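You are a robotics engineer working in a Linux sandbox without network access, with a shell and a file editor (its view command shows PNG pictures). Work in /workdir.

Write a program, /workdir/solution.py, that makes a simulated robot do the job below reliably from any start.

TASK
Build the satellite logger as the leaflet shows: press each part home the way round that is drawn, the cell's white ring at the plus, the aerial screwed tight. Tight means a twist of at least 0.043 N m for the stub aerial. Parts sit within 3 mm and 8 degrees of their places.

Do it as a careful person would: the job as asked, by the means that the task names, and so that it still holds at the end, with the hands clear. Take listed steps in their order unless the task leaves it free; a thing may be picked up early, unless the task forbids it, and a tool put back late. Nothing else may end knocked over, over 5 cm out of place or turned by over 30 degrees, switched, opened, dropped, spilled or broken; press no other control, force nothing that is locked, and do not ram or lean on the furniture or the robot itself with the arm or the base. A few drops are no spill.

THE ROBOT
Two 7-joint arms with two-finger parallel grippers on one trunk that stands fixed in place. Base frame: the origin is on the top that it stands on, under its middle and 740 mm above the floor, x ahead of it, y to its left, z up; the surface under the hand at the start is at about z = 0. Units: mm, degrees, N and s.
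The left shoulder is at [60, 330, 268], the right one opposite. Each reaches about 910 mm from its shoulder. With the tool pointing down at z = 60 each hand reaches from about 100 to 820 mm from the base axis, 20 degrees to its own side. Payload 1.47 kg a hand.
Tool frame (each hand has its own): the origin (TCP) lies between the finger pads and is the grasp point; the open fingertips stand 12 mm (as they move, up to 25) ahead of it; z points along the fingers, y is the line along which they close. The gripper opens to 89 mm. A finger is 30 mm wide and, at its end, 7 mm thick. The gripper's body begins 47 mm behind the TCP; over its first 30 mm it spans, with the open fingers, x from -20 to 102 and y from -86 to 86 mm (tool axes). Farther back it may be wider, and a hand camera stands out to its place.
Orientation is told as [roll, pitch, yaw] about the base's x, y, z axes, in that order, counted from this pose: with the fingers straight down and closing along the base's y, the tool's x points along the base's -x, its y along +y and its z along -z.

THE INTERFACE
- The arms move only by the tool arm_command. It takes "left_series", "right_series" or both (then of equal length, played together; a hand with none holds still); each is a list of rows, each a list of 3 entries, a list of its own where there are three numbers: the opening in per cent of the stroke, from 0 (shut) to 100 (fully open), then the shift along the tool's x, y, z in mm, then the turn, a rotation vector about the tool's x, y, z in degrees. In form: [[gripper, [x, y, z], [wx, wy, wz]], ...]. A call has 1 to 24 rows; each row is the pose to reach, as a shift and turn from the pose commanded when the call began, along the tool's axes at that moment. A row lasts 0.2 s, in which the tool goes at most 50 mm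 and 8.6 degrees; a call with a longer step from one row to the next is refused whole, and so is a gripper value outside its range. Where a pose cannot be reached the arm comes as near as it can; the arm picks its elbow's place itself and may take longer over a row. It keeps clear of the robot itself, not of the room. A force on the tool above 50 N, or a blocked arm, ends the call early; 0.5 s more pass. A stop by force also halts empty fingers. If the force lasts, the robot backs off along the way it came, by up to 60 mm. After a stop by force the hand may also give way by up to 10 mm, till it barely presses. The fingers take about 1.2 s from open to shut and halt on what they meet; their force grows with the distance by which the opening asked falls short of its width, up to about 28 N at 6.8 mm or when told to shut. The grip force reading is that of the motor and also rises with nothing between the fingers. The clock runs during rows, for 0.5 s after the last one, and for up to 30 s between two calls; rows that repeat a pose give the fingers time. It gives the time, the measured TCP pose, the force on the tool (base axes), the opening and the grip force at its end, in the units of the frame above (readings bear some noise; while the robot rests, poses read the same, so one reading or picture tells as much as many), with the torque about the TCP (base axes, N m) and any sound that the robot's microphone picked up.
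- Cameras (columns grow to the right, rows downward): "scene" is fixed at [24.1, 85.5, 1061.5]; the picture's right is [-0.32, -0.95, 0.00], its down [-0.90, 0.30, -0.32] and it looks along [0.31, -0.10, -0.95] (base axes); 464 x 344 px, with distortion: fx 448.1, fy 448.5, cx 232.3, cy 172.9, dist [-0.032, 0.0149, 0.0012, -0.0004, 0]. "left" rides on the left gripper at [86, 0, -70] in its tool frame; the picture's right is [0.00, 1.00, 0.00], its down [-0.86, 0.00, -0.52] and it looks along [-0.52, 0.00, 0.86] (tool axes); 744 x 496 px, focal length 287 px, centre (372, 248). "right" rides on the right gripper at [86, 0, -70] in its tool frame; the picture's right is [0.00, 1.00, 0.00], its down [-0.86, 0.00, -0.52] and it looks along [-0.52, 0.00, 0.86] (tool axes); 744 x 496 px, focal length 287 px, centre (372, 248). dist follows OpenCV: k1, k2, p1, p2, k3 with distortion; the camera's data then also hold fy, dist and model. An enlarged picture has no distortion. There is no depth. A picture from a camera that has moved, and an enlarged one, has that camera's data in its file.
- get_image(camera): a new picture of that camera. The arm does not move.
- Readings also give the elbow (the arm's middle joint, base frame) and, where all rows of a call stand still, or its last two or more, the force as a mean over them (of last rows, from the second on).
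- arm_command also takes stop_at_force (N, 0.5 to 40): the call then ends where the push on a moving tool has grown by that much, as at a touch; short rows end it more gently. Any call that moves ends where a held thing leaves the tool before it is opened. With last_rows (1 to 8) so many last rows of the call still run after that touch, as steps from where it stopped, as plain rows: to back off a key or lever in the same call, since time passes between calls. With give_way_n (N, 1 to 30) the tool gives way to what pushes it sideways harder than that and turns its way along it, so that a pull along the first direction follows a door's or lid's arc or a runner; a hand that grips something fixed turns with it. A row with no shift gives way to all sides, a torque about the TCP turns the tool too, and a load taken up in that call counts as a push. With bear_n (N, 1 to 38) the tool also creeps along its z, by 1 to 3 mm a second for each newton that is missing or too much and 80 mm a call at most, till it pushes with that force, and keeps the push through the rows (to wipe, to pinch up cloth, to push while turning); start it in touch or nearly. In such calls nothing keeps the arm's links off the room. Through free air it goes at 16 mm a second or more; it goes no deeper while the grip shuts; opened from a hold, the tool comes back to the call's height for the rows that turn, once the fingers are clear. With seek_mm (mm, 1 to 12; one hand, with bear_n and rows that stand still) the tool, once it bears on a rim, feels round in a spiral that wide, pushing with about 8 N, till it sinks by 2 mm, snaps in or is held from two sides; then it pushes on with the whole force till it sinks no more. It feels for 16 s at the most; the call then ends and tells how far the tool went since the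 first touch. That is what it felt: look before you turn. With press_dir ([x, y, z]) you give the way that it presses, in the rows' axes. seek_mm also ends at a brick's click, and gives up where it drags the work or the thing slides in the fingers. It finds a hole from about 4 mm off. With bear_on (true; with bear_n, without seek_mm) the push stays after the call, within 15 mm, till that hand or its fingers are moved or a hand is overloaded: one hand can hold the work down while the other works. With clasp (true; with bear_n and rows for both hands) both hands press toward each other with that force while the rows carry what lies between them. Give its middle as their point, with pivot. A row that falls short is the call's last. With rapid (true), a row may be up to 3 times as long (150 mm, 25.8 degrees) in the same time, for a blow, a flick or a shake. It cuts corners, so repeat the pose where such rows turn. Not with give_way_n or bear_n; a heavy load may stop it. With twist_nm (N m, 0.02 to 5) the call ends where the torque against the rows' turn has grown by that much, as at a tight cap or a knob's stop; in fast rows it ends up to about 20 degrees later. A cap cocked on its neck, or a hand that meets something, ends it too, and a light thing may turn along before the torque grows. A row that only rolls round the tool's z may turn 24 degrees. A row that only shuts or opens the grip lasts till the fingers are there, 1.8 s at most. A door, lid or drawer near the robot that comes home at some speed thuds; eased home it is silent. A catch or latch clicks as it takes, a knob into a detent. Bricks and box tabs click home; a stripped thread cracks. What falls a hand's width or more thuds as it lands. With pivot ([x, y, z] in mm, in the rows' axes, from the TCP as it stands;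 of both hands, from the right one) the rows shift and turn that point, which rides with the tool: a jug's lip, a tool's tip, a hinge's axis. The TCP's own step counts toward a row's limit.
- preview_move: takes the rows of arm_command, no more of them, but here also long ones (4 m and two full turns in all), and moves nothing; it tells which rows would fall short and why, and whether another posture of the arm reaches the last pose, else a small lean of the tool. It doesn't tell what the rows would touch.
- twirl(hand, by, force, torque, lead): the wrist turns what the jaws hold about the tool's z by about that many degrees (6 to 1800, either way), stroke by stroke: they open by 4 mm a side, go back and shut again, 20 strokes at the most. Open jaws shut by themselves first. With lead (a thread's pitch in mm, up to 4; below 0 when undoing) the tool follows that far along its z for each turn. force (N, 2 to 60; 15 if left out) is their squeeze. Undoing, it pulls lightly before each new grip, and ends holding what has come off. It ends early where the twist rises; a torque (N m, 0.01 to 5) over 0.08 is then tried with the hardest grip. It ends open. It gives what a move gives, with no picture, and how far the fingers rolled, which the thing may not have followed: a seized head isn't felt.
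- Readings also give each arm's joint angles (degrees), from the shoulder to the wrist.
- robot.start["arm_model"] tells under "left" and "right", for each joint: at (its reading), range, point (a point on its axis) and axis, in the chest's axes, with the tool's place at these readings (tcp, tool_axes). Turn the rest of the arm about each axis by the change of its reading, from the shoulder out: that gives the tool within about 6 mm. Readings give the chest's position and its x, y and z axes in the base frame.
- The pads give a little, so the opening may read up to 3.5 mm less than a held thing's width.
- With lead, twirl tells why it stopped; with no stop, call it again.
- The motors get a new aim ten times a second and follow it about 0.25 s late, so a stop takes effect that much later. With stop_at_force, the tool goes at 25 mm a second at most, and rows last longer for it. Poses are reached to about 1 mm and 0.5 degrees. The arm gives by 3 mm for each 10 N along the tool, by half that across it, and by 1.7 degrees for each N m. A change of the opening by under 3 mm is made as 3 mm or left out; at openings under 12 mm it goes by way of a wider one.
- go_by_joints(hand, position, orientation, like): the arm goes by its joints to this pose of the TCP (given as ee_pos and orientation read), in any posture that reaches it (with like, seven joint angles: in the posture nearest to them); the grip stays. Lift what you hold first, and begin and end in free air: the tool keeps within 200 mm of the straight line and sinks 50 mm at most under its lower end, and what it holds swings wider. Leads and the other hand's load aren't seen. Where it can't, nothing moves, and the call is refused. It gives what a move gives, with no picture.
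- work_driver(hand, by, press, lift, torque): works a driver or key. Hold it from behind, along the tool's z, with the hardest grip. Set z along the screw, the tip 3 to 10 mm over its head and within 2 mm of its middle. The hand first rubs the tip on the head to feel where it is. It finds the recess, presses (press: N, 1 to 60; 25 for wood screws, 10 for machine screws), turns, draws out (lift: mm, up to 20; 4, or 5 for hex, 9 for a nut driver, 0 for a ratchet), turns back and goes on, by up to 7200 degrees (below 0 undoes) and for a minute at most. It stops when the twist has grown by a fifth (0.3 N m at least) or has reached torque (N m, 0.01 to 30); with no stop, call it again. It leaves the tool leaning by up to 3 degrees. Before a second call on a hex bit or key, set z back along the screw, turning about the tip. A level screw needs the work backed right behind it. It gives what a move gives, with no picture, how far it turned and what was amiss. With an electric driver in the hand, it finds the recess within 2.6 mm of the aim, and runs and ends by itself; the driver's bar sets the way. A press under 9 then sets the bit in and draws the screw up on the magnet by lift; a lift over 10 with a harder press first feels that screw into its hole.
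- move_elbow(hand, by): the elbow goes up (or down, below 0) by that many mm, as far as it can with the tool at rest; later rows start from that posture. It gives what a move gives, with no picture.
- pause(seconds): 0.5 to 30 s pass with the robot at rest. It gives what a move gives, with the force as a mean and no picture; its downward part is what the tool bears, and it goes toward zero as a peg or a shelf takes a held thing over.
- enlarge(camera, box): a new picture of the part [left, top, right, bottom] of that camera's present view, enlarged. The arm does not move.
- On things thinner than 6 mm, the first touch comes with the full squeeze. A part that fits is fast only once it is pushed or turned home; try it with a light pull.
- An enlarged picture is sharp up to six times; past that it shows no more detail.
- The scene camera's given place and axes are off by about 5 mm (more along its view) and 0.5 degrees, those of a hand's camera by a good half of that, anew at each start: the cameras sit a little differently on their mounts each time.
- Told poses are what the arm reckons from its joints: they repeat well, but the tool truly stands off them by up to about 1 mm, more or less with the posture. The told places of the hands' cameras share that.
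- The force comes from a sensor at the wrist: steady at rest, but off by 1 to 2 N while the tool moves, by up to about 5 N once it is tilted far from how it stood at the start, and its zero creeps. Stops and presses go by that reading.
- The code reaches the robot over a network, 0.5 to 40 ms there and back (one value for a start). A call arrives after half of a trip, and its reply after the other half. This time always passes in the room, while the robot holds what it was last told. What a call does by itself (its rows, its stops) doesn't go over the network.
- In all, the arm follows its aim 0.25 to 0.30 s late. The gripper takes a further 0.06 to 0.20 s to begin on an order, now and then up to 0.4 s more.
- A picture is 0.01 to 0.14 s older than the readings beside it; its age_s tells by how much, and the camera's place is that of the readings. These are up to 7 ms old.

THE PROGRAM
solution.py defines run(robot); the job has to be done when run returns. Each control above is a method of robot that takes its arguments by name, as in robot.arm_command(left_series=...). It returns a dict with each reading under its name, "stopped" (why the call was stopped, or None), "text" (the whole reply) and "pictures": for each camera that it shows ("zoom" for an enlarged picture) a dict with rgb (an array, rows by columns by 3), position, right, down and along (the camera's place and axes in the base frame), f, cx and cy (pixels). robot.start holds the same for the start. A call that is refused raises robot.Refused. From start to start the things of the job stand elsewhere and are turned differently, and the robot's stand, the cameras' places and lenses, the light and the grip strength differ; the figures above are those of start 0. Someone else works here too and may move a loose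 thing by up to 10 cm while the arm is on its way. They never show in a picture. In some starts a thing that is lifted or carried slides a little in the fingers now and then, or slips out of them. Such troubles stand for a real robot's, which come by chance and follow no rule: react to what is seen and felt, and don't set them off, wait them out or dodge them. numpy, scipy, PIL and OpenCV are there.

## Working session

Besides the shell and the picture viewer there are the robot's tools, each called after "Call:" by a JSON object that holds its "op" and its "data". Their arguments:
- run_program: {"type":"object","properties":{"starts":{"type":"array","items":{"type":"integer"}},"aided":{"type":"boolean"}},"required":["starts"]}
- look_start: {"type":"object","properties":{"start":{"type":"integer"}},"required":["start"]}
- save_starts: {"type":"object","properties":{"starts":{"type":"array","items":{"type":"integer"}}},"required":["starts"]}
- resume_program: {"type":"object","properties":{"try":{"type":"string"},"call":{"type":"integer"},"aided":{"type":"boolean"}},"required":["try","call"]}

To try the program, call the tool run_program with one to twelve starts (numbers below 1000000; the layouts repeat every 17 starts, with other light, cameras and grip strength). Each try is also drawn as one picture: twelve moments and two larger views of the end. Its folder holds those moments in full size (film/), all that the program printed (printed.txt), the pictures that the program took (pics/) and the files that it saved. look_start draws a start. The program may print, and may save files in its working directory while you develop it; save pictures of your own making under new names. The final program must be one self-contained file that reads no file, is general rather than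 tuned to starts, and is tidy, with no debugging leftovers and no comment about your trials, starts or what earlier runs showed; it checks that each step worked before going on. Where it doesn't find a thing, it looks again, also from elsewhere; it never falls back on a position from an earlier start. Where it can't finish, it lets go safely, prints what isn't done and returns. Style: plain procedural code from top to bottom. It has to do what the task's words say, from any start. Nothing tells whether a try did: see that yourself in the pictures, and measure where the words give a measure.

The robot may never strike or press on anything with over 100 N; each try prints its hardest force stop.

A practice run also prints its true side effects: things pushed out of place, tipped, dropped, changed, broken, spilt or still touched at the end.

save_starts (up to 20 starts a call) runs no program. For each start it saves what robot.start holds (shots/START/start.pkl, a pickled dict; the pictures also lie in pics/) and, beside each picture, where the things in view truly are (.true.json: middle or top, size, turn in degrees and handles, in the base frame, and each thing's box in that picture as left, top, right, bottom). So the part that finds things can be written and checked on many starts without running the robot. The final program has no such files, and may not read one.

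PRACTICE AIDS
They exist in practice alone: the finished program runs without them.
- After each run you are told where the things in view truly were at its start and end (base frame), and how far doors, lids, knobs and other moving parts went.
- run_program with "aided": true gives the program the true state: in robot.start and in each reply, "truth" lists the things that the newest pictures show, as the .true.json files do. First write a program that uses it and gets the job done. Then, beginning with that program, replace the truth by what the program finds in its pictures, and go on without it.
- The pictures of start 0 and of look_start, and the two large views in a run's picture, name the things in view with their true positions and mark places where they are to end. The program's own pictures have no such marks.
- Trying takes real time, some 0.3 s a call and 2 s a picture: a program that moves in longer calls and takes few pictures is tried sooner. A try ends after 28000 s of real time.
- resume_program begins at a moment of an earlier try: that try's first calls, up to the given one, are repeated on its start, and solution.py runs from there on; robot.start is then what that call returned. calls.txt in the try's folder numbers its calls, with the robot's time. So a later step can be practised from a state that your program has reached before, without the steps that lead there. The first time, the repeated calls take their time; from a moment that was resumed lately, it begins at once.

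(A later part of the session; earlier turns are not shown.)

```bash
cd /workdir && cat dev/world.py dev/mot.py dev/plan.py
```

```text
# ---------------------------------------------------------------- the workplace as height maps of 1 mm cells

CORNER = np.array([-250, -950])
CELLS = (1050, 1900)
GRID = np.dstack([*(np.indices(CELLS) + CORNER[:, None, None]), np.zeros(CELLS)]).astype(np.float32)


def cells(points):
    index = (points[..., :2] - CORNER + 0.5).astype(int)
    return index[..., 0].clip(0, CELLS[0] - 1), index[..., 1].clip(0, CELLS[1] - 1)


def window(place, radius):
    """The cells of a square round a place."""
    low, high = cells(np.asarray(place) - radius), cells(np.asarray(place) + radius)
    return np.s_[low[0]:high[0], low[1]:high[1]]


def grown(image, radius):
    return cv2.dilate(image, cv2.getStructuringElement(cv2.MORPH_ELLIPSE, (2 * radius + 1,) * 2))


def filled(shape, pixels):
    """Mask of the convex outline round some array positions (column, row)."""
    outline = cv2.convexHull(np.round(pixels.clip(-9999, 9999) * 16).astype(np.int32))
    return cv2.fillConvexPoly(np.zeros(shape, np.uint8), outline, 1, shift=4)


def footprint(points, margin):
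    """A window of cells, and the mask in it of the outline round the points."""
    area = window(points.mean(0), np.ptp(points[:, :2], axis=0).max() + margin)
    mask = filled(GRID[area].shape[:2], (points - GRID[area][0, 0])[:, 1::-1])
    return area, grown(mask, margin) > 0


def stamp(heights, model, T, margin=0):
    for solid in model.solids:
        corners = apply(T, np.vstack(corners_of(solid)))
        area, mask = footprint(corners, margin)
        heights[area] = np.maximum(heights[area], mask * corners[:, 2].max())


def map_fixed_things():
    """Heights of the mat, the leaflet, the walls, the shelf, the robot's feet and the carrier with what sits on it."""
    ahead, aside, _ = np.moveaxis(apply(np.linalg.inv(W.mat), GRID), -1, 0)
    W.floor = MAT_TOP * (within_mat(W.mat, GRID) > 0)
    behind, along, _ = np.moveaxis(apply(np.linalg.inv(W.leaflet), GRID), -1, 0)
    heights = np.maximum(W.floor, (behind * 1.37).clip(0, 265) * (np.abs(along) < 235))
    heights[(aside < -670) | (ahead > 390) | ((aside > 565) & (ahead > 45))] = 700
    for x, y, radius, height in ROBOT_FEET:
        heights = np.maximum(heights, height * (np.hypot(GRID[..., 0] - x, GRID[..., 1] - y) < radius))
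    W.fixed = heights.astype(np.float32)
    if W.carrier is not None:
        stamp(W.fixed, CARRIER_FOOT, W.carrier, 1)
        area, mask = footprint(apply(W.carrier, CARRIER_FOOT.hull), 1)
        W.floor[area][mask] = BOARD_TOP
        for part, T in [(CARRIER, np.eye(4))] + W.seated:
            stamp(W.fixed, part, W.carrier @ T)


ROBOT_FEET = [(60, 330, 66, 16), (60, 330, 50, 200), (60, -330, 66, 16), (60, -330, 50, 200), (0, 0, 60, 700)]


def from_above(view, image, area, height):
    """What an image of the view shows on a level plane, cell by cell; 0 where it shows nothing."""
    camera = np.array([[view.f, 0, view.centre[0]], [0, view.f, view.centre[1]], [0, 0, 1]]) @ view.pose[:3, :3].T
    homography = camera @ np.c_[[0, 1, 0], [1, 0, 0], GRID[area][0, 0] + height * UP - view.pose[:3, 3]]
    return cv2.warpPerspective(image, homography, GRID[area].shape[1::-1], flags=cv2.INTER_LINEAR | cv2.WARP_INVERSE_MAP)


def silhouette(model, T, view, margin):
    """Mask of the model in the view, grown by a margin (mm)."""
    mask = np.zeros(view.rgb.shape[:2], np.uint8)
    for solid in model.solids:
        mask |= filled(mask.shape, project(view, apply(T, np.vstack(corners_of(solid))))[0])
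    return grown(mask, int(margin * view.f / max(project(view, T[:3, 3])[1], 50))) > 0


def map_loose_things(views, area, levels, ignored=()):
    """Heights of what stands about: space is taken where no view sees the floor through it."""
    images = []
    for view in views:
        image = np.where(likeness(view, "floor") > 0, -50, 1).astype(np.float32)
        for model, T in view.blockers + [(CARRIER_ROUGH, W.carrier), (CARRIER_FOOT, W.carrier), *ignored]:
            image[silhouette(model, T, view, 1.5)] = 0
        images.append(image)
    taken = np.ones(GRID[area].shape[:2], np.uint8)
    heights = np.zeros(taken.shape, np.float32)
    for level, following in zip(levels, levels[1:]):
        votes = sum(from_above(view, image, area, level) for view, image in zip(views, images))
        solid = cv2.morphologyEx((votes > 1.5).astype(np.uint8), cv2.MORPH_OPEN, np.ones((3, 3)))
        solid &= grown(taken, int(following - level)) | (level <= 2 * MAT_TOP)
        heights[solid > 0], taken = following, solid
    W.loose[area] = heights * (W.fixed[area] <= MAT_TOP)


# ---------------------------------------------------------------- room for the hand and the arm

CRUISE = 130.0
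ARM_RADII = np.array([112, 85, 65, 60, 60, 60, 60, 60])
AROUND = np.array([[0, 0, -1]] + [[np.cos(a), np.sin(a), -0.3] for a in np.arange(8) * np.pi / 4])


class Trouble(Exception):
    """A step went wrong in a way that a new attempt may mend."""


class Lost(Exception):
    """The job cannot be finished."""


@cache
def gripper(opening):
    """A model of the fingers, with points on their tips and all over the hand."""
    solids = gripper_solids(opening)
    fingers, body = build(solids[:6], 50), build(solids[4:], 8)
    near = build(solids[:4], 2.5).edges[:, :3]
    fingers.tips = near[near[:, 2] > fingertip(opening) - 12]
    fingers.points = np.vstack([near, body.edges[:, :3], body.faces[:, :3]])
    return fingers


def crowding(points):
    """Cost of where each set of points lies: infinite in fixed things, high in loose ones."""
    index = cells(points)
    room = (points[..., 2] - W.fixed[index]).min(-1)
    sunk = (W.loose[index] - points[..., 2]).clip(0, 8)
    return np.where(room < 0.6, np.inf, np.exp(-room.clip(0) / 0.8)) + 0.08 * sunk.max(-1) + 0.006 * sunk.sum(-1)


def limbs(hand, q):
    """The middles of balls that cover the arm from the elbow to the hand, and from its foot to the elbow."""
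    T, _, places = forward(hand, q)
    return (np.vstack([np.linspace(places[3], places[4], 5), np.linspace(places[6], apply(T, [0, 0, -110]), 3)]),
            np.vstack([np.linspace(places[0] * [1, 1, 0], places[0], 8), np.linspace(places[0], places[2], 6)]), T)


def other(hand):
    return HANDS[hand == "left"]


def arm_cost(hand, q):
    """Cost of the arm's nearness to the other one; infinite where it touches that, itself or a fixed thing."""
    outer, inner, T = limbs(hand, q)
    others_outer, others_inner, _ = W.parked[other(hand)]
    points, inner = outer[:, None] + ARM_RADII[:, None, None] * AROUND, np.vstack([inner, others_inner])
    apart = min(cdist(np.vstack([outer, T[:3, 3]]), others_outer).min() - 190, cdist(outer, others_inner).min() - 110)
    room = (cdist(apply(T, gripper(40).points[::5]), inner) - np.where(inner[:, 2] > 200, 95, 55)).min()
    off_trunk = np.hypot(outer[:, 0], outer[:, 1]).min() - 128
    if min(apart, room, off_trunk) < 0 or (points[..., 2] < W.fixed[cells(points)]).any():
        return np.inf
    return 3 * np.exp(-apart / 30) + 1.5 * np.exp(-room / 15) + 3 * np.exp(-off_trunk / 15)


def strain(hand, T):
    """Cost of the arm's posture at a tool pose; infinite where it is out of reach or touches something."""
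    q = posture(hand, T)
    if q is None:
        return np.inf
    ranges = np.array(W.robot.start["arm_model"][hand]["range"])
    margins = np.r_[q - ranges[:, 0], ranges[:, 1] - q, q[3] - 25, abs(q[5]) - 5]
    if margins.min() < 4:
        return np.inf
    cost = np.exp(-margins / 7).sum() + (q[4] / 170) ** 2 + (max(q[1], 0) / 70) ** 2
    return cost + arm_cost(hand, q) + likeness_cost(T, W.barred[hand], 60, 120)


def likeness_cost(T, poses, reach, lever):
    """Cost of being near poses that have failed; a turn counts by the way that it makes at the lever's end."""
    return sum(3 * np.exp(-np.linalg.norm(step_between(T, pose) * np.repeat([1, lever], 3)) / reach) for pose in poses)


# ---------------------------------------------------------------- moving

def command(hand, steps, **options):
    rows = [[W.opening[hand] / 0.888, list(step[:3]), list(np.degrees(step[3:]))] for step in steps]
    return call("arm_command", **{hand + "_series": rows}, **options)


def keep_still(hand, rows=2, **options):
    return command(hand, np.zeros((rows, 6)), **options)


def move(hand, T, stride=40.0, **options):
    """Go straight to a tool pose; tells why it stopped, if it did."""
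    step = step_between(tool(hand), T)
    count = int(max(np.linalg.norm(step[:3]) / stride, np.degrees(np.linalg.norm(step[3:])) / 7)) + 1
    stopped = command(hand, np.linspace(0, step, count + 1)[1:25], **options)["stopped"]
    return stopped or (move(hand, T, stride, **options) if count > 24 else None)


def shift(hand, by, **options):
    return move(hand, shifted(tool(hand), by), **options)


def settle(hand, T):
    """Go to a tool pose and work off what friction in the joints leaves over."""
    stopped = move(hand, T)
    for _ in range(4):
        error = step_between(tool(hand), T)
        if stopped or np.linalg.norm(error * [1, 1, 1, 30, 30, 30]) < 0.4:
            break
        stopped = command(hand, [0.6 * error])["stopped"]
    if stopped or np.linalg.norm(tool(hand)[:3, 3] - T[:3, 3]) > 2.5:
        raise Trouble("the hand did not get to its place")


def open_to(hand, opening):
    W.opening[hand] = min(opening, 88.8)
    keep_still(hand)


def width(hand):
    return W.readings[hand + "_width"]


def holds(hand):
    return W.opening[hand] == 0 and width(hand) > 4


def force(hand):
    return np.array(W.readings[hand + "_wrist_force"], float)


def raised(T, height):
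    return shifted(T, max(0, height - T[2, 3]) * UP)


def sweep_is_clear(hand, first, last):
    """Whether the hand, with what it may hold, and the arm stay clear on the way between two postures."""
    for q in np.linspace(first, last, int(np.abs(last - first).max() / 6) + 3)[1:-1]:
        points = apply(forward(hand, q)[0], gripper(round(W.opening[hand] or 30)).points) - 25 * UP
        index = cells(points)
        if (points[:, 2] < np.maximum(W.fixed[index], W.loose[index].clip(45))).any() or arm_cost(hand, q) == np.inf:
            return False
    return True


def swing(hand, first, last):
    """Go by the joints from one posture to another, in halves where the way is long; tells why it stopped."""
    if np.abs(last - first).max() < 110:
        T = forward(hand, last)[0]
        angles = Rotation.from_matrix(T[:3, :3] @ DOWN).as_euler("xyz", degrees=True)
        try:
            return call("go_by_joints", hand=hand, position=list(T[:3, 3]), orientation=list(angles), like=list(last))["stopped"]
        except W.robot.Refused:
            if np.abs(last - first).max() < 20:
                return "refused"
    return swing(hand, first, (first + last) / 2) or swing(hand, (first + last) / 2, last)


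def travel(hand, T):
    """Rise, swing over to above a tool pose by the joints, and come down on it."""
    if hand != W.active:
        park(W.active)
        W.active = hand
    W.barred[hand].append(T)
    here, middles = tool(hand), [pointing_down([x, y * SIDE[hand], z], 180) for x, y, z in ((380, 250, 300), (290, 300, 420))]
    routes = [[raised(here, height), raised(T, height)] for height in (CRUISE, 170, 220, 280, 350)]
    routes += [[raised(here, height), middle, raised(T, height)] for middle in middles for height in (200, 280, 350)]
    for route in routes:
        postures = [inverse(hand, route[0], joints(hand))] + [posture(hand, pose) for pose in route[1:]]
        if all(q is not None for q in postures) and all(sweep_is_clear(hand, a, b) for a, b in zip(postures, postures[1:])):
            break
    else:
        raise Trouble("no clear way for the arm")
    stopped = route[0][2, 3] > here[2, 3] + 5 and move(hand, route[0])
    for first, last in zip(postures, postures[1:]):
        stopped = stopped or swing(hand, first, last)
    if stopped or (route[-1][2, 3] > T[2, 3] + 1 and move(hand, T, stop_at_force=10)):
        raise Trouble("stopped on the way")
    W.barred[hand].pop()


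def parking_pose(hand):
    return pointing_down([200, max(480 * SIDE[hand], W.mat[1, 3] - 520), 520], 135 * SIDE[hand])


def park(hand):
    travel(hand, parking_pose(hand))


# ---------------------------------------------------------------- choosing a grasp

ASIDE, DEPTH = (values.ravel() for values in np.meshgrid(np.arange(-15, 16, 1.5), np.arange(-6, 13, 0.75)))
FLIP = frame(rotation=turn("z", 180))


def best_grasp(part, solid, axis, lean, P, cost_at_goal):
    """The best grasp of one of the part's solids that closes along its x or y axis and leans about that axis."""
    closing = np.eye(3)[axis]
    ahead = Rotation.from_rotvec(lean * closing, degrees=True).apply(-UP)
    R, size = np.c_[np.cross(closing, ahead), closing, ahead], 2 * solid.half[axis]
    spots = np.array([solid.half * (a * (not part.round) * np.eye(3)[1 - axis] + b * UP)
                      for a in np.linspace(-1, 1, 11) for b in np.linspace(-1, 1, 11)])
    local = spots @ R
    cover = ((15.5 - np.abs(local[:, 0] - ASIDE[:, None])) / 3).clip(0, 1) * ((DEPTH[:, None] - local[:, 2]) / 4).clip(0, 1)
    share = cover.mean(1) + 1e-9
    off_centre = cover @ (local[:, 0] + (solid.middle - part.middle) @ R[:, 0]) / len(spots) / share
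    origins = solid.middle + np.outer(ASIDE, R[:, 0]) + np.outer(DEPTH - fingertip(size), ahead)
    cost = np.where(share < 0.15, np.inf, -np.log(share)) + (off_centre / 12) ** 2 + (ASIDE / 25) ** 2 + 0.005 * DEPTH
    tips = origins[:, None] + gripper(round(size - 2)).tips @ R.T
    cost += cost_at_goal(tips) + np.where((solid is not part.grip) & (tips[..., 2].max(1) > -1), np.inf, 0)
    options = []
    for play in (5, 9):
        back = (fingertip(size) - fingertip(size + play)) * ahead
        total = cost + crowding(apply(P, (origins + back)[:, None] + gripper(round(size + play)).tips @ R.T)) + 1.5 / play
        options.append(SimpleNamespace(cost=total.min(), pose=frame(origins[total.argmin()], R), size=size, opening=size + play))
    return min(options, key=lambda option: option.cost)


def hand_cost(T, opening):
    """Cost of the hand at a pose and on its last stretch towards it."""
    points = gripper(round(opening)).points
    return crowding(apply(T, points + [[[0, 0, 0]], [[0, 0, -22]]])).max() + (angle_between(T[:3, 2], -UP) / 60) ** 2


def rests(part, axis):
    """The angles about its x or y axis at which the part rests on a level top."""
    outline = part.hull[:, [1 - axis, 2]] - part.middle[[1 - axis, 2]]
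    outline = outline[ConvexHull(outline).vertices]
    angles = []
    for a, b in zip(outline, np.roll(outline, -1, axis=0)):
        along = unit(b - a)
        if min(-a @ along, b @ along) > 0.14 * abs(a @ [along[1], -along[0]]):
            angles.append(np.degrees(np.arctan2(along[1], along[0])) * (1 if axis else -1))
    return angles


def standing(part, R, place):
    """Pose of the part, turned by R, on the floor at a place."""
    return frame(np.r_[place[:2] - (R @ part.middle)[:2], place[2] - (part.hull @ R[2]).min()], R)


def twins(part, P):
    """The poses in which the part looks the same as in P, as far as they matter for a grasp."""
    if not part.round:
        return [P]
    if abs(P[2, 2]) > 0.9:
        return [P @ frame(rotation=turn("z", yaw)) for yaw in range(0, 180, 30)]
    level = unit(np.cross(UP, P[:3, 2]))
    return [frame(P[:3, 3], np.c_[np.cross(level, P[:3, 2]), level, P[:3, 2]])]


def reaches(P, grasp):
    """Both ways round and with both hands: the cost, the hand and the grasp's pose in the part's frame."""
    for G in (grasp.pose, grasp.pose @ FLIP):
        cost = grasp.cost + hand_cost(P @ G, grasp.opening) + likeness_cost(P @ G, W.failed, 8, 20)
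        for hand in HANDS if cost < np.inf else ():
            total = cost + strain(hand, P @ G) + 0.15 * (hand != W.active)
            if total < np.inf:
                yield total, hand, G


def seat_cost(part, hand, T, size):
    """Cost of the hand's pose at the seat; to screw, the wrist needs room to both sides."""
    cost = hand_cost(T, size + 5) + strain(hand, T)
    if part.name == "aerial" and cost < np.inf:
        cost += (posture(hand, T)[6] / 30) ** 2
    return cost


def direct_plans(part, P, seat):
    """Ways to take the part so that it goes into its seat with the fingers pointing down."""
    lean = np.degrees(np.arctan2(seat[2, 0], seat[2, 2]))
    for start in twins(part, P):
        for axis in (1,) if part.round else (0, 1):
            grasp = best_grasp(part, part.grip, axis, lean, start, lambda points: crowding(apply(seat, points)))
            goals = twins(part, seat) + [T @ FLIP for T in twins(part, seat)] if part.round and lean == 0 else [seat]
            for cost, hand, G in reaches(start, grasp):
                ends = [seat_cost(part, hand, goal @ G, grasp.size) for goal in goals]
                yield SimpleNamespace(cost=cost + min(ends), hand=hand, start=start, grasp=G, size=grasp.size,
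                                      opening=grasp.opening, goal=goals[np.argmin(ends)], direct=True)


def free_places(near):
    """Some bare, level places, the nearest to a point first."""
    edges = grown(W.floor.astype(np.uint8), 1) > W.floor
    bare = (np.maximum(W.fixed, W.loose) <= W.floor.clip(0, MAT_TOP)) & ~edges & (GRID[..., 0] > 130) & (within_mat(W.mat, GRID) > -120)
    room = cv2.distanceTransform(bare.astype(np.uint8), cv2.DIST_L2, 5)
    merit = np.where(room > 22, room.clip(0, 42) + W.floor - np.linalg.norm(GRID - near, axis=-1) / 25, -np.inf)
    places = []
    while merit.max() > -np.inf and len(places) < 10:
        best = np.unravel_index(merit.argmax(), CELLS)
        places.append(GRID[best] + W.floor[best] * UP)
        merit[window(places[-1], 70)] = -np.inf
    return places


def level_cost(points):
    """Cost of each set of points above a bare top at height zero; what reaches below it means letting go higher up."""
    room = points[..., 2].min(-1)
    return np.where(room < -32, np.inf, np.where(room < 0.8, 1.2 - room / 10, np.exp(-room.clip(0) / 0.8)))


def turnings(part, start, seat):
    """Ways to take the part and hold it over a bare top so that it comes to rest no farther from upright.

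    A module that lies on its face is taken by its plug, and let go as soon as it would tip the right way.
    """
    tilt = angle_between(start[2, :3], seat[2, :3])
    face_down = tilt > 140 and part.name in MODULES
    solid = part.solids[1] if face_down else part.grip
    for axis in (1,) if part.round else (0, 1):
        for angle in rests(part, axis) + ([72, -72, 80, -80] if face_down else []) if abs(start[2, axis]) < 0.4 else ():
            rest = standing(part, turn("xy"[axis], angle), np.zeros(3))
            left = angle_between(rest[2, :3], seat[2, :3])
            idle = left > tilt - 20
            for lean in range(-180, 180, 15 if idle else 5) if left < tilt + 15 else ():
                slants = [angle_between(T[2, :3], turn("xy"[axis], lean) @ UP) for T in (start, rest)]
                if max(slants) < 66 and sum(slants) < 125:
                    grasp = best_grasp(part, solid, axis, lean, start, lambda points: level_cost(apply(rest, points)))
                    for cost, hand, G in reaches(start, grasp):
                        points = apply(rest @ G, gripper(round(grasp.size + 5)).points)
                        cost += level_cost(points) + (slants[1] / 60) ** 2 + 2 + left / 12 + 5 * idle * W.idle_moves
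                        yield SimpleNamespace(cost=cost, hand=hand, start=start, grasp=G, size=grasp.size, opening=grasp.opening,
                                              goal=shifted(rest, max(0, 0.8 - points[:, 2].min()) * UP), direct=False, idle=idle)


def awkwardness(hand, P, seat):
    """Cost of coming at a part that lies tilted from half way between above and its own top."""
    top = P[:3, :3] @ seat[2, :3]
    if top[2] > 0.95:
        return 0
    closing = unit(np.cross(UP, top + 1e-6))
    ahead = Rotation.from_rotvec(40 * closing, degrees=True).apply(-UP)
    T = frame(P[:3, 3] - 35 * ahead, np.c_[np.cross(closing, ahead), closing, ahead])
    return min(3, *(strain(hand, T @ G) + hand_cost(T @ G, 35) for G in (np.eye(4), FLIP)))


def staged_plans(part, P, seat):
    """Ways to take the part and set it down in the open, where a hand that can reach its seat takes it anew."""
    takes = [take for start in twins(part, P) for take in turnings(part, start, seat) if take.cost < np.inf]
    able = [hand for hand in HANDS if min(strain(hand, pointing_down(seat[:3, 3], yaw)) for yaw in (90, 270)) < 1.5]
    places = [place for place in free_places((P[:3, 3] + seat[:3, 3]) / 2)
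              if any(260 < np.hypot(*(place[:2] - [60, 330 * SIDE[hand]])) < 600 for hand in able or HANDS)]
    for take in sorted(takes, key=lambda take: take.cost)[:4]:
        for rank, place in enumerate(places[:4]):
            for goal in (frame(place, turn("z", yaw)) @ take.goal for yaw in range(0, 360, 30)):
                cost = take.cost + 0.1 * rank + crowding(apply(goal @ take.grasp, gripper(round(take.size + 5)).points))
                if cost < take.cost + 3:
                    cost += strain(take.hand, goal @ take.grasp) + awkwardness(take.hand, goal, seat)
                    yield SimpleNamespace(**{**vars(take), "cost": cost, "goal": goal})


def choose_plan(part, P, seat):
    plans = list(direct_plans(part, P, seat))
    if min([plan.cost for plan in plans], default=np.inf) > 2.8:
        plans += staged_plans(part, P, seat)
    plans = [plan for plan in plans if plan.cost < np.inf]
    if not plans:
        raise Trouble("no way to grip it")
    return min(plans, key=lambda plan: plan.cost)
```

```bash
cd /workdir && cat dev/eye.py dev/find.py
```

```text
# ---------------------------------------------------------------- looking

CAMERA = frame([86, 0, -70], np.array([[0, -0.8562, -0.5166], [1, 0, 0], [0, -0.5166, 0.8562]]))
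FOCAL, PICTURE = 287.3, np.array([744, 496])


def take_picture(hand, point=None, radius=None):
    """A picture of the hand's camera, enlarged round a point if one is given, with the hand's pose and fingers."""
    if point is None:
        picture = call("get_image", camera=hand)["pictures"][hand]
    else:
        local = apply(np.linalg.inv(tool(hand) @ CAMERA @ W.correction[hand]), point)
        half = np.clip(radius * FOCAL / local[2], 42, 248) * np.array([1.5, 1])
        low = np.clip(PICTURE / 2 + FOCAL * local[:2] / local[2] - half, 0, PICTURE - 2 * half)
        picture = call("enlarge", camera=hand, box=np.r_[low, low + 2 * half].astype(int).tolist())["pictures"]["zoom"]
    return dict(picture, hand=hand, fingers=(gripper(round(width(hand))), tool(hand)))


def view_of(picture):
    hand = picture["hand"]
    return make_view(picture, W.correction[hand], W.gain[hand], W.mat, [picture["fingers"]])


def look(hand, point, radius):
    return view_of(take_picture(hand, point, radius))


def viewpoint(point, yaw, offset):
    """Tool pose, fingers down, that puts a point at an offset from the camera along the tool's axes."""
    R = turn("z", yaw) @ DOWN
    return frame(point - R @ (CAMERA[:3, 3] + offset), R)


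def view_cost(hand, T, point):
    """Cost of a viewpoint: the arm's strain, and what stands in the hand's way or in the line of sight."""
    sight = np.linspace(point + 10 * UP, apply(T, CAMERA[:3, 3]), 40)
    index = cells(sight)
    hiding = (W.fixed[index] > sight[:, 2]) | (W.loose[index] > sight[:, 2].clip(point[2] + 55))
    cost = 3 * hiding.any() + 3 * hand_cost(shifted(T, -15 * UP), 89)
    return cost + strain(hand, T) if cost < np.inf else cost


def look_closely(point, radius):
    """Three enlarged views of a place from different sides; each time from other sides than the last."""
    options, best = [], (np.inf,)
    for hand, yaw, height, ahead, aside in product(HANDS, range(0, 360, 30), (200, 260, 330), (0, -0.25), (0, -0.35, 0.35, -0.6, 0.6)):
        offsets = height * (np.array([[-0.09, -0.4, 1], [-0.47, 0, 1], [-0.09, 0.4, 1]]) + [ahead, aside, 0])
        repeats = sum(np.linalg.norm(point - earlier) < 25 and abs((yaw - side + 180) % 360 - 180) < 70 for earlier, side in W.looks)
        turning = angle_between(tool(hand)[:3, 0], -turn("z", yaw)[:, 0]) / 900 + 0.3 * (hand != W.active)
        options.append((height / 150 - 2 * ahead + 1.5 * abs(aside) + 0.6 * repeats + turning, hand, yaw, offsets))
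    for cost, hand, yaw, offsets in sorted(options, key=lambda option: option[0]):
        poses = [viewpoint(point, yaw, offset) for offset in offsets]
        for T in poses:
            cost += view_cost(hand, T, point) / 3 if cost < best[0] else 0
        if cost < best[0]:
            best = cost, hand, yaw, poses
    if best[0] == np.inf:
        raise Trouble("no hand can look at it")
    _, hand, yaw, poses = best
    W.looks.append((point, yaw))
    open_to(hand, 89)
    views = []
    for T in poses:
        travel(hand, T)
        views.append(look(hand, point, radius))
    return views


# ---------------------------------------------------------------- the workplace

def find_mat():
    """The mat's rough pose, from the scene camera."""
    picture = call("get_image", camera="scene")["pictures"]["scene"]
    view = make_view(picture, gain=white_balance([picture["rgb"]]))
    return search(MAT, [view], np.array([330.0, 0, 0]), [turn("z", yaw) for yaw in range(-16, 17, 2)], (0,), 5, 260)[0][1]


def survey_pictures():
    """Pictures of the whole table, each half by the hand on its side; each time from other places than the last."""
    pictures, height, offset = [], (240, 275, 215)[W.surveys % 3], (0, 45, -45)[W.surveys % 3]
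    for hand in (W.active, other(W.active)):
        if not holds(hand):
            open_to(hand, 89)
        for ahead, aside in ((400, 120), (400, 370), (270, 370), (250, 120)):
            place = [ahead + abs(offset) / 2, W.mat[1, 3] + SIDE[hand] * aside + offset, height]
            poses = [pointing_down(place, yaw) for yaw in (180, 150, 210, 120, 240)]
            for T in [T for T in poses if strain(hand, T) + hand_cost(T, 89) < 3][:1]:
                travel(hand, T)
                pictures.append(take_picture(hand))
    W.surveys += 1
    return pictures


def nearest_views(views, point, count):
    """The views that see a point from nearest by, past the fingers."""
    able = [view for view in views if inside(view, project(view, point)[0], 15) and not blocked(view, point[None], view.blockers)[0]]
    return sorted(able, key=lambda view: np.linalg.norm(view.pose[:3, 3] - point))[:count]


def find_carrier(views):
    """The carrier's rough pose; once it is known, it is taken to have turned by less than a right angle since."""
    middle = shifted(W.mat, (BOARD_TOP - 1.6) * UP)[:3, 3]
    turns = [R for R in (turn("z", yaw) for yaw in range(0, 360, 5)) if W.carrier is None or R[:, 0] @ W.carrier[:3, 0] > 0]
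    views = nearest_views(views, middle, 3)
    score, T = search(CARRIER_ROUGH, views, middle, turns, (0,), 3, 190)[0]
    if score < 6000:
        raise Trouble("the carrier board is not in sight")
    return polish(CARRIER_ROUGH, T, views, (2, 2, 0, 0, 0, 2))


def align_print(view, T, reach):
    """The carrier's pose shifted, by up to reach (mm), so that its white print lies on the view's bright lines."""
    grey, scale = view.rgb.astype(np.float32).mean(2), view.f / project(view, T[:3, 3])[1]
    lines = cv2.GaussianBlur((grey - cv2.GaussianBlur(grey, (0, 0), 2 * scale)).clip(0, 40), (0, 0), 0.7 * scale)
    marks = CARRIER.faces[(CARRIER.colours[CARRIER.faces[:, 7].astype(int)] == "silk") & (CARRIER.faces[:, 5] > 0), :3]
    across = np.arange(-reach, reach + 1.0)
    shifts = np.array(np.meshgrid(across, across, across[1::2] * 0.7)).reshape(3, -1).T
    pixels = project(view, apply(T, marks) + shifts[:, None])[0]
    return shifted(T, shifts[(sample(lines, pixels) * inside(view, pixels)).sum(1).argmax()])


def calibrate(hand):
    """Correct the place of a hand's camera, and the carrier's pose, from three views of the carrier."""
    middle, views = W.carrier[:3, 3], []
    for yaw in (90, 180, 270):
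        travel(hand, viewpoint(middle, bearing(hand, middle) + SIDE[hand] * yaw, [-55, 0, 205]))
        views.append(look(hand, middle, 120))
    seen = [align_print(view, W.carrier, 10) for view in views]

    def errors(values):
        correction, carrier = nudge(np.eye(4), values[:6]), nudge(W.carrier, values[6:])
        gaps = [step_between(carrier, view.told @ correction @ np.linalg.inv(view.pose) @ T) for view, T in zip(views, seen)]
        return np.r_[np.ravel(gaps * np.array([4, 4, 4, 400, 400, 400])), values[:6] / [2.5, 2.5, 6, 0.005, 0.005, 0.005],
                     (carrier[2, 3] - BOARD_TOP) / 0.3, carrier[2, :2] / 0.003]

    for reaches in ((2, 2, 1.5, 1, 1, 0.6), (1.5, 1, 1, 0.6)):
        seen, shares = zip(*(refine(CARRIER, T, [view], reaches, (5, 5, 5, 2, 2, 2)) for view, T in zip(views, seen)))
        values = least_squares(errors, np.zeros(12), loss="cauchy", f_scale=2).x
        correction, carrier = nudge(np.eye(4), values[:6]), nudge(W.carrier, values[6:])
        seen = [view.pose @ np.linalg.inv(view.told @ correction) @ carrier for view in views]
    if np.median(shares) < 0.45:
        raise Trouble("the carrier board does not show clearly")
    W.correction[hand], W.carrier = correction, carrier
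    W.calibrated.append(hand)


def sight_carrier(view, blockers):
    """Note the carrier's pose as one view shows it; tells whether it is about where it was."""
    blockers = blockers + [(part, W.carrier @ seat) for part, seat in W.seated]
    T, share = max((refine(CARRIER, start, [view], (2, 2, 1.5, 1, 0.6, 0.6), (2, 2, 0.7, 0.1, 0.1, 1), blockers=blockers)
                    for start in (W.carrier, align_print(view, W.carrier, 8))), key=lambda result: result[1])
    log('carrier', sb(W.carrier, T), share)
    if share > 0.42:
        ray = view.pose[:3, 2] / view.pose[2, 2]
        W.carrier = frame(T[:3, 3] + ray * (BOARD_TOP - T[2, 3]), turn("z", np.degrees(np.arctan2(T[1, 0], T[0, 0]))))
    return share > 0.42


def find_leaflet(views):
    """The pose of the middle of the leaflet's foot, by the nearest long, dark line behind the mat."""
    area = window(apply(W.mat, [180, 0, 0]), 380)
    lines = 0
    for view in views:
        grey = view.rgb.astype(np.float32).mean(2)
        lines += from_above(view, (cv2.GaussianBlur(grey, (0, 0), 2) - cv2.GaussianBlur(grey, (0, 0), 0.7)).clip(-6, 6), area, 0)
    trials = np.array(list(product(range(152, 205), range(-120, 121, 20), np.arange(-4, 4.1, 0.5))))
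    poses = [W.mat @ frame([ahead, aside, 0], turn("z", yaw)) for ahead, aside, yaw in trials]
    spots = np.array([apply(T, np.outer(np.arange(-205, 206, 5), [0, 1, 0])) for T in poses]) - GRID[area][0, 0]
    strengths = sample(lines, spots[..., 1::-1]).mean(1)
    return poses[np.argmax(strengths / strengths.max() - 0.02 * trials[:, 0])]


def survey():
    """Look over the table and map it anew; the first time, also calibrate the cameras."""
    pictures = survey_pictures()
    if W.carrier is None:
        W.gain = {hand: white_balance([picture["rgb"] for picture in pictures if picture["hand"] == hand]) for hand in HANDS}
    seen = find_carrier([view_of(picture) for picture in pictures])
    if W.carrier is None or np.linalg.norm(step_between(W.carrier, seen) * [1, 1, 0, 0, 0, 120]) > 7:
        W.carrier = seen
    map_fixed_things()
    for hand in (W.active, other(W.active)):
        if hand not in W.calibrated:
            calibrate(hand)
    views = [view_of(picture) for picture in pictures]
    W.mat = refine(MAT, W.mat, views, (16, 12, 8, 5, 3, 2), (30, 30, 0.01, 0.01, 0.01, 5), blockers=[(CARRIER_FOOT, W.carrier)])[0]
    W.views, W.taken = [view_of(picture) for picture in pictures], []
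    W.leaflet = find_leaflet(W.views)
    map_fixed_things()
    map_loose_things(W.views, window(W.mat[:3, 3], 620), np.r_[4:40:4, 40:170:10])
    log('survey', W.mat[:3, 3], W.carrier[:3, 3], W.leaflet[:3, 3])


# ---------------------------------------------------------------- finding the parts

def over_floor(view, image, area, height):
    """What an image of the view shows at a height above the table, the mat or the carrier, cell by cell."""
    return sum((W.floor[area] == level) * from_above(view, image, area, level + height) for level in (0, MAT_TOP, BOARD_TOP))


def cue(part, view, area):
    """Map of how much the view stands out in the part's colours; for the knob, of its dark top in a bright ring."""
    contrast = ((cv2.absdiff(view.balanced, cv2.medianBlur(view.balanced, 55)).max(-1) - np.float32(15)) / 25).clip(0, 1)
    for model, T in [(CARRIER_FITTINGS, np.eye(4))] + W.seated:
        contrast[silhouette(model, W.carrier @ T, view, 1.5)] = 0
    colours = set(part.colours) - {"black", "glass", "olive", "metal", "gold"} or {"black"}
    found = over_floor(view, contrast * np.max([likeness(view, colour) for colour in colours], axis=0).clip(0.25), area, 7)
    if part.name == "knob":
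        grey = over_floor(view, view.rgb[..., 1].astype(np.float32), area, 16)
        ring = cv2.circle(np.zeros((15, 15), np.uint8), (7, 7), 7, 1)
        found += grown((cv2.erode(grown(grey, 1), ring) - grown(grey, 3)).clip(0, 30), 4) / 10
    return found


def spots(part):
    """The places where the wide views show most cues of the part, each with its merit, the best first."""
    area, total, weight = window(W.mat[:3, 3], 620), 0, 1e-9
    for view in W.views:
        seen = over_floor(view, 1 - silhouette(*view.blockers[0], view, 3).astype(np.float32), area, 7) > 0.99
        nearness = seen * (400 / np.linalg.norm(GRID[area] - view.pose[:3, 3], axis=-1)) ** 8
        total, weight = total + nearness * cue(part, view, area), weight + nearness
    level = (W.fixed[area] <= MAT_TOP) | (W.floor[area] > MAT_TOP)
    merit = cv2.GaussianBlur((total / weight * level * (weight > 1e-2)).astype(np.float32), (0, 0), 5)
    peaks = (merit == grown(merit, 12)) & (merit > 0.05) & (GRID[area][..., 0] > 0)
    found = zip(GRID[area][peaks] + W.floor[area][peaks][:, None] * UP, merit[peaks])
    return sorted((spot for spot in found if not emptied(spot[0])), key=lambda spot: -spot[1])


def rotations(part, step):
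    """Orientations in which a part may lie, about step degrees apart."""
    slants = np.arange(0, 181, 1.5 * step)
    tilts = [turn("y", slant) for slant in slants]
    if not part.round:
        tilts += [turn(axis, sign * slant) for axis, sign in (("y", -1), ("x", 1), ("x", -1)) for slant in slants[1:-1]]
    return [turn("z", yaw) @ R for R in tilts for yaw in range(0, 1 if part.round and abs(R[2, 2]) > 0.99 else 360, step)]


def forms(part, step):
    """The models that the part may show as, each with its orientations."""
    return [(part, rotations(part, step))] + [(AERIAL_IN_CUP, [np.eye(3)])] * (part.name == "aerial")


def colour_share(model, T, views):
    """How much (-1 to 1) of what the views should show of the model has its colours."""
    area = np.mean([sum(areas.sum() for _, _, areas in visible_faces(model, T, view)) for view in views])
    return agreement(model, [T], views)[0] / max(area, 1)


def sightings(part, thorough):
    """The places where the wide views show something like the part, the likeliest first; if thorough, also on the carrier."""
    found, hints = [], spots(part)
    on_table, on_carrier = ([hint for hint in hints if (hint[0][2] > MAT_TOP) == high] for high in (False, True))
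    for place, merit in on_table[:14 + 6 * thorough] + on_carrier[:6 * thorough]:
        views = nearest_views(W.views, place + 10 * UP, 3)
        for model, turns in forms(part, 30) if len(views) > 1 else ():
            T = search(model.rough, views, place, turns, (0, 6), 2, min(0.7 * part.size, 26))[0][1]
            T, share = refine(model.rough, polish(model.rough, T, views, (2, 2, 2, 10, 10, 10), 4), views, (3, 2.5, 2), (2, 2, 2, 6, 6, 6))
            found.append((share + (colour_share(model.rough, T, views) + merit) / 4, apply(T, part.middle)))
    places = []
    for _, place in sorted(found, key=lambda entry: -entry[0]):
        if not emptied(place) and not mounted(place) and all(np.linalg.norm(place - earlier) > 15 for earlier in places):
            places.append(place)
    return places


def emptied(place):
    """Whether a part has been taken from the place since the wide views were made."""
    return any(np.linalg.norm((place - middle)[:2]) < 14 for middle in W.taken)


def mounted(place):
    """Whether the place is the middle of a part that is already in its seat."""
    return any(np.linalg.norm(place - apply(W.carrier @ seat, part.middle)) < 6 for part, seat in W.seated)


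def difference(part, A, B):
    """How far (mm) the part's corners lie apart in two poses, at the most; a round part is taken by its axis."""
    points = np.outer(part.hull[:, 2], UP) if part.round else part.hull
    return np.linalg.norm(apply(A, points) - apply(B, points), axis=1).max()


def fit(part, views, place):
    """The pose of the part near a place on the floor that explains the views best, and the share of its edges that they show."""
    results = []
    for model, turns in forms(part, 15):
        picks = []
        for _, T in search(model.rough, views, place, turns, (0, 5, 10), 1.6, min(0.6 * part.size, 26)):
            if len(picks) < 8 and all(difference(part, T, pick) > 9 for pick in picks):
                picks.append(T)
        for T in picks:
            T = polish(model.rough, T, views, (1.5, 1.5, 2, 8, 8, 6))
            for reaches in ((2, 2, 1.5, 1.2), (1.2, 1, 0.7, 0.6)):
                T, share = refine(model, T, views, reaches, (2, 2, 2, 6, 6, 6))
            results.append((share + colour_share(model, T, views) / 2, T, share))
    return max(results, key=lambda result: result[0])[1:]


def inspect(part, place):
    """Look closely at a place and map it; the part's pose if it lies there."""
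    ground = np.r_[place[:2], W.floor[cells(place)]]
    views = look_closely(ground + 10 * UP, 50)
    P, share = fit(part, views, ground)
    log('inspect', part.name, place, apply(P, part.middle), 'share', share, colour_share(part, P, views), 'tilt', angle_between(P[:3, 2], UP))
    if share < 0.53 or share + colour_share(part, P, views) / 2 < 0.68 or mounted(apply(P, part.middle)):
        return None
    map_loose_things(views, window(ground, 45), np.arange(2, 70, 2), [(part, P)])
    W.taken.append(apply(P, part.middle))
    return P


def find(part, last_seen):
    """The part's pose. Where it is not at the place expected, the table is looked over again."""
    for attempt in range(4):
        if attempt:
            survey()
        for place in sightings(part, attempt > 0)[:1 + attempt] if attempt or last_seen is None else [last_seen]:
            P = inspect(part, place)
            if P is not None:
                return P
    raise Lost("it is nowhere to be seen")
```

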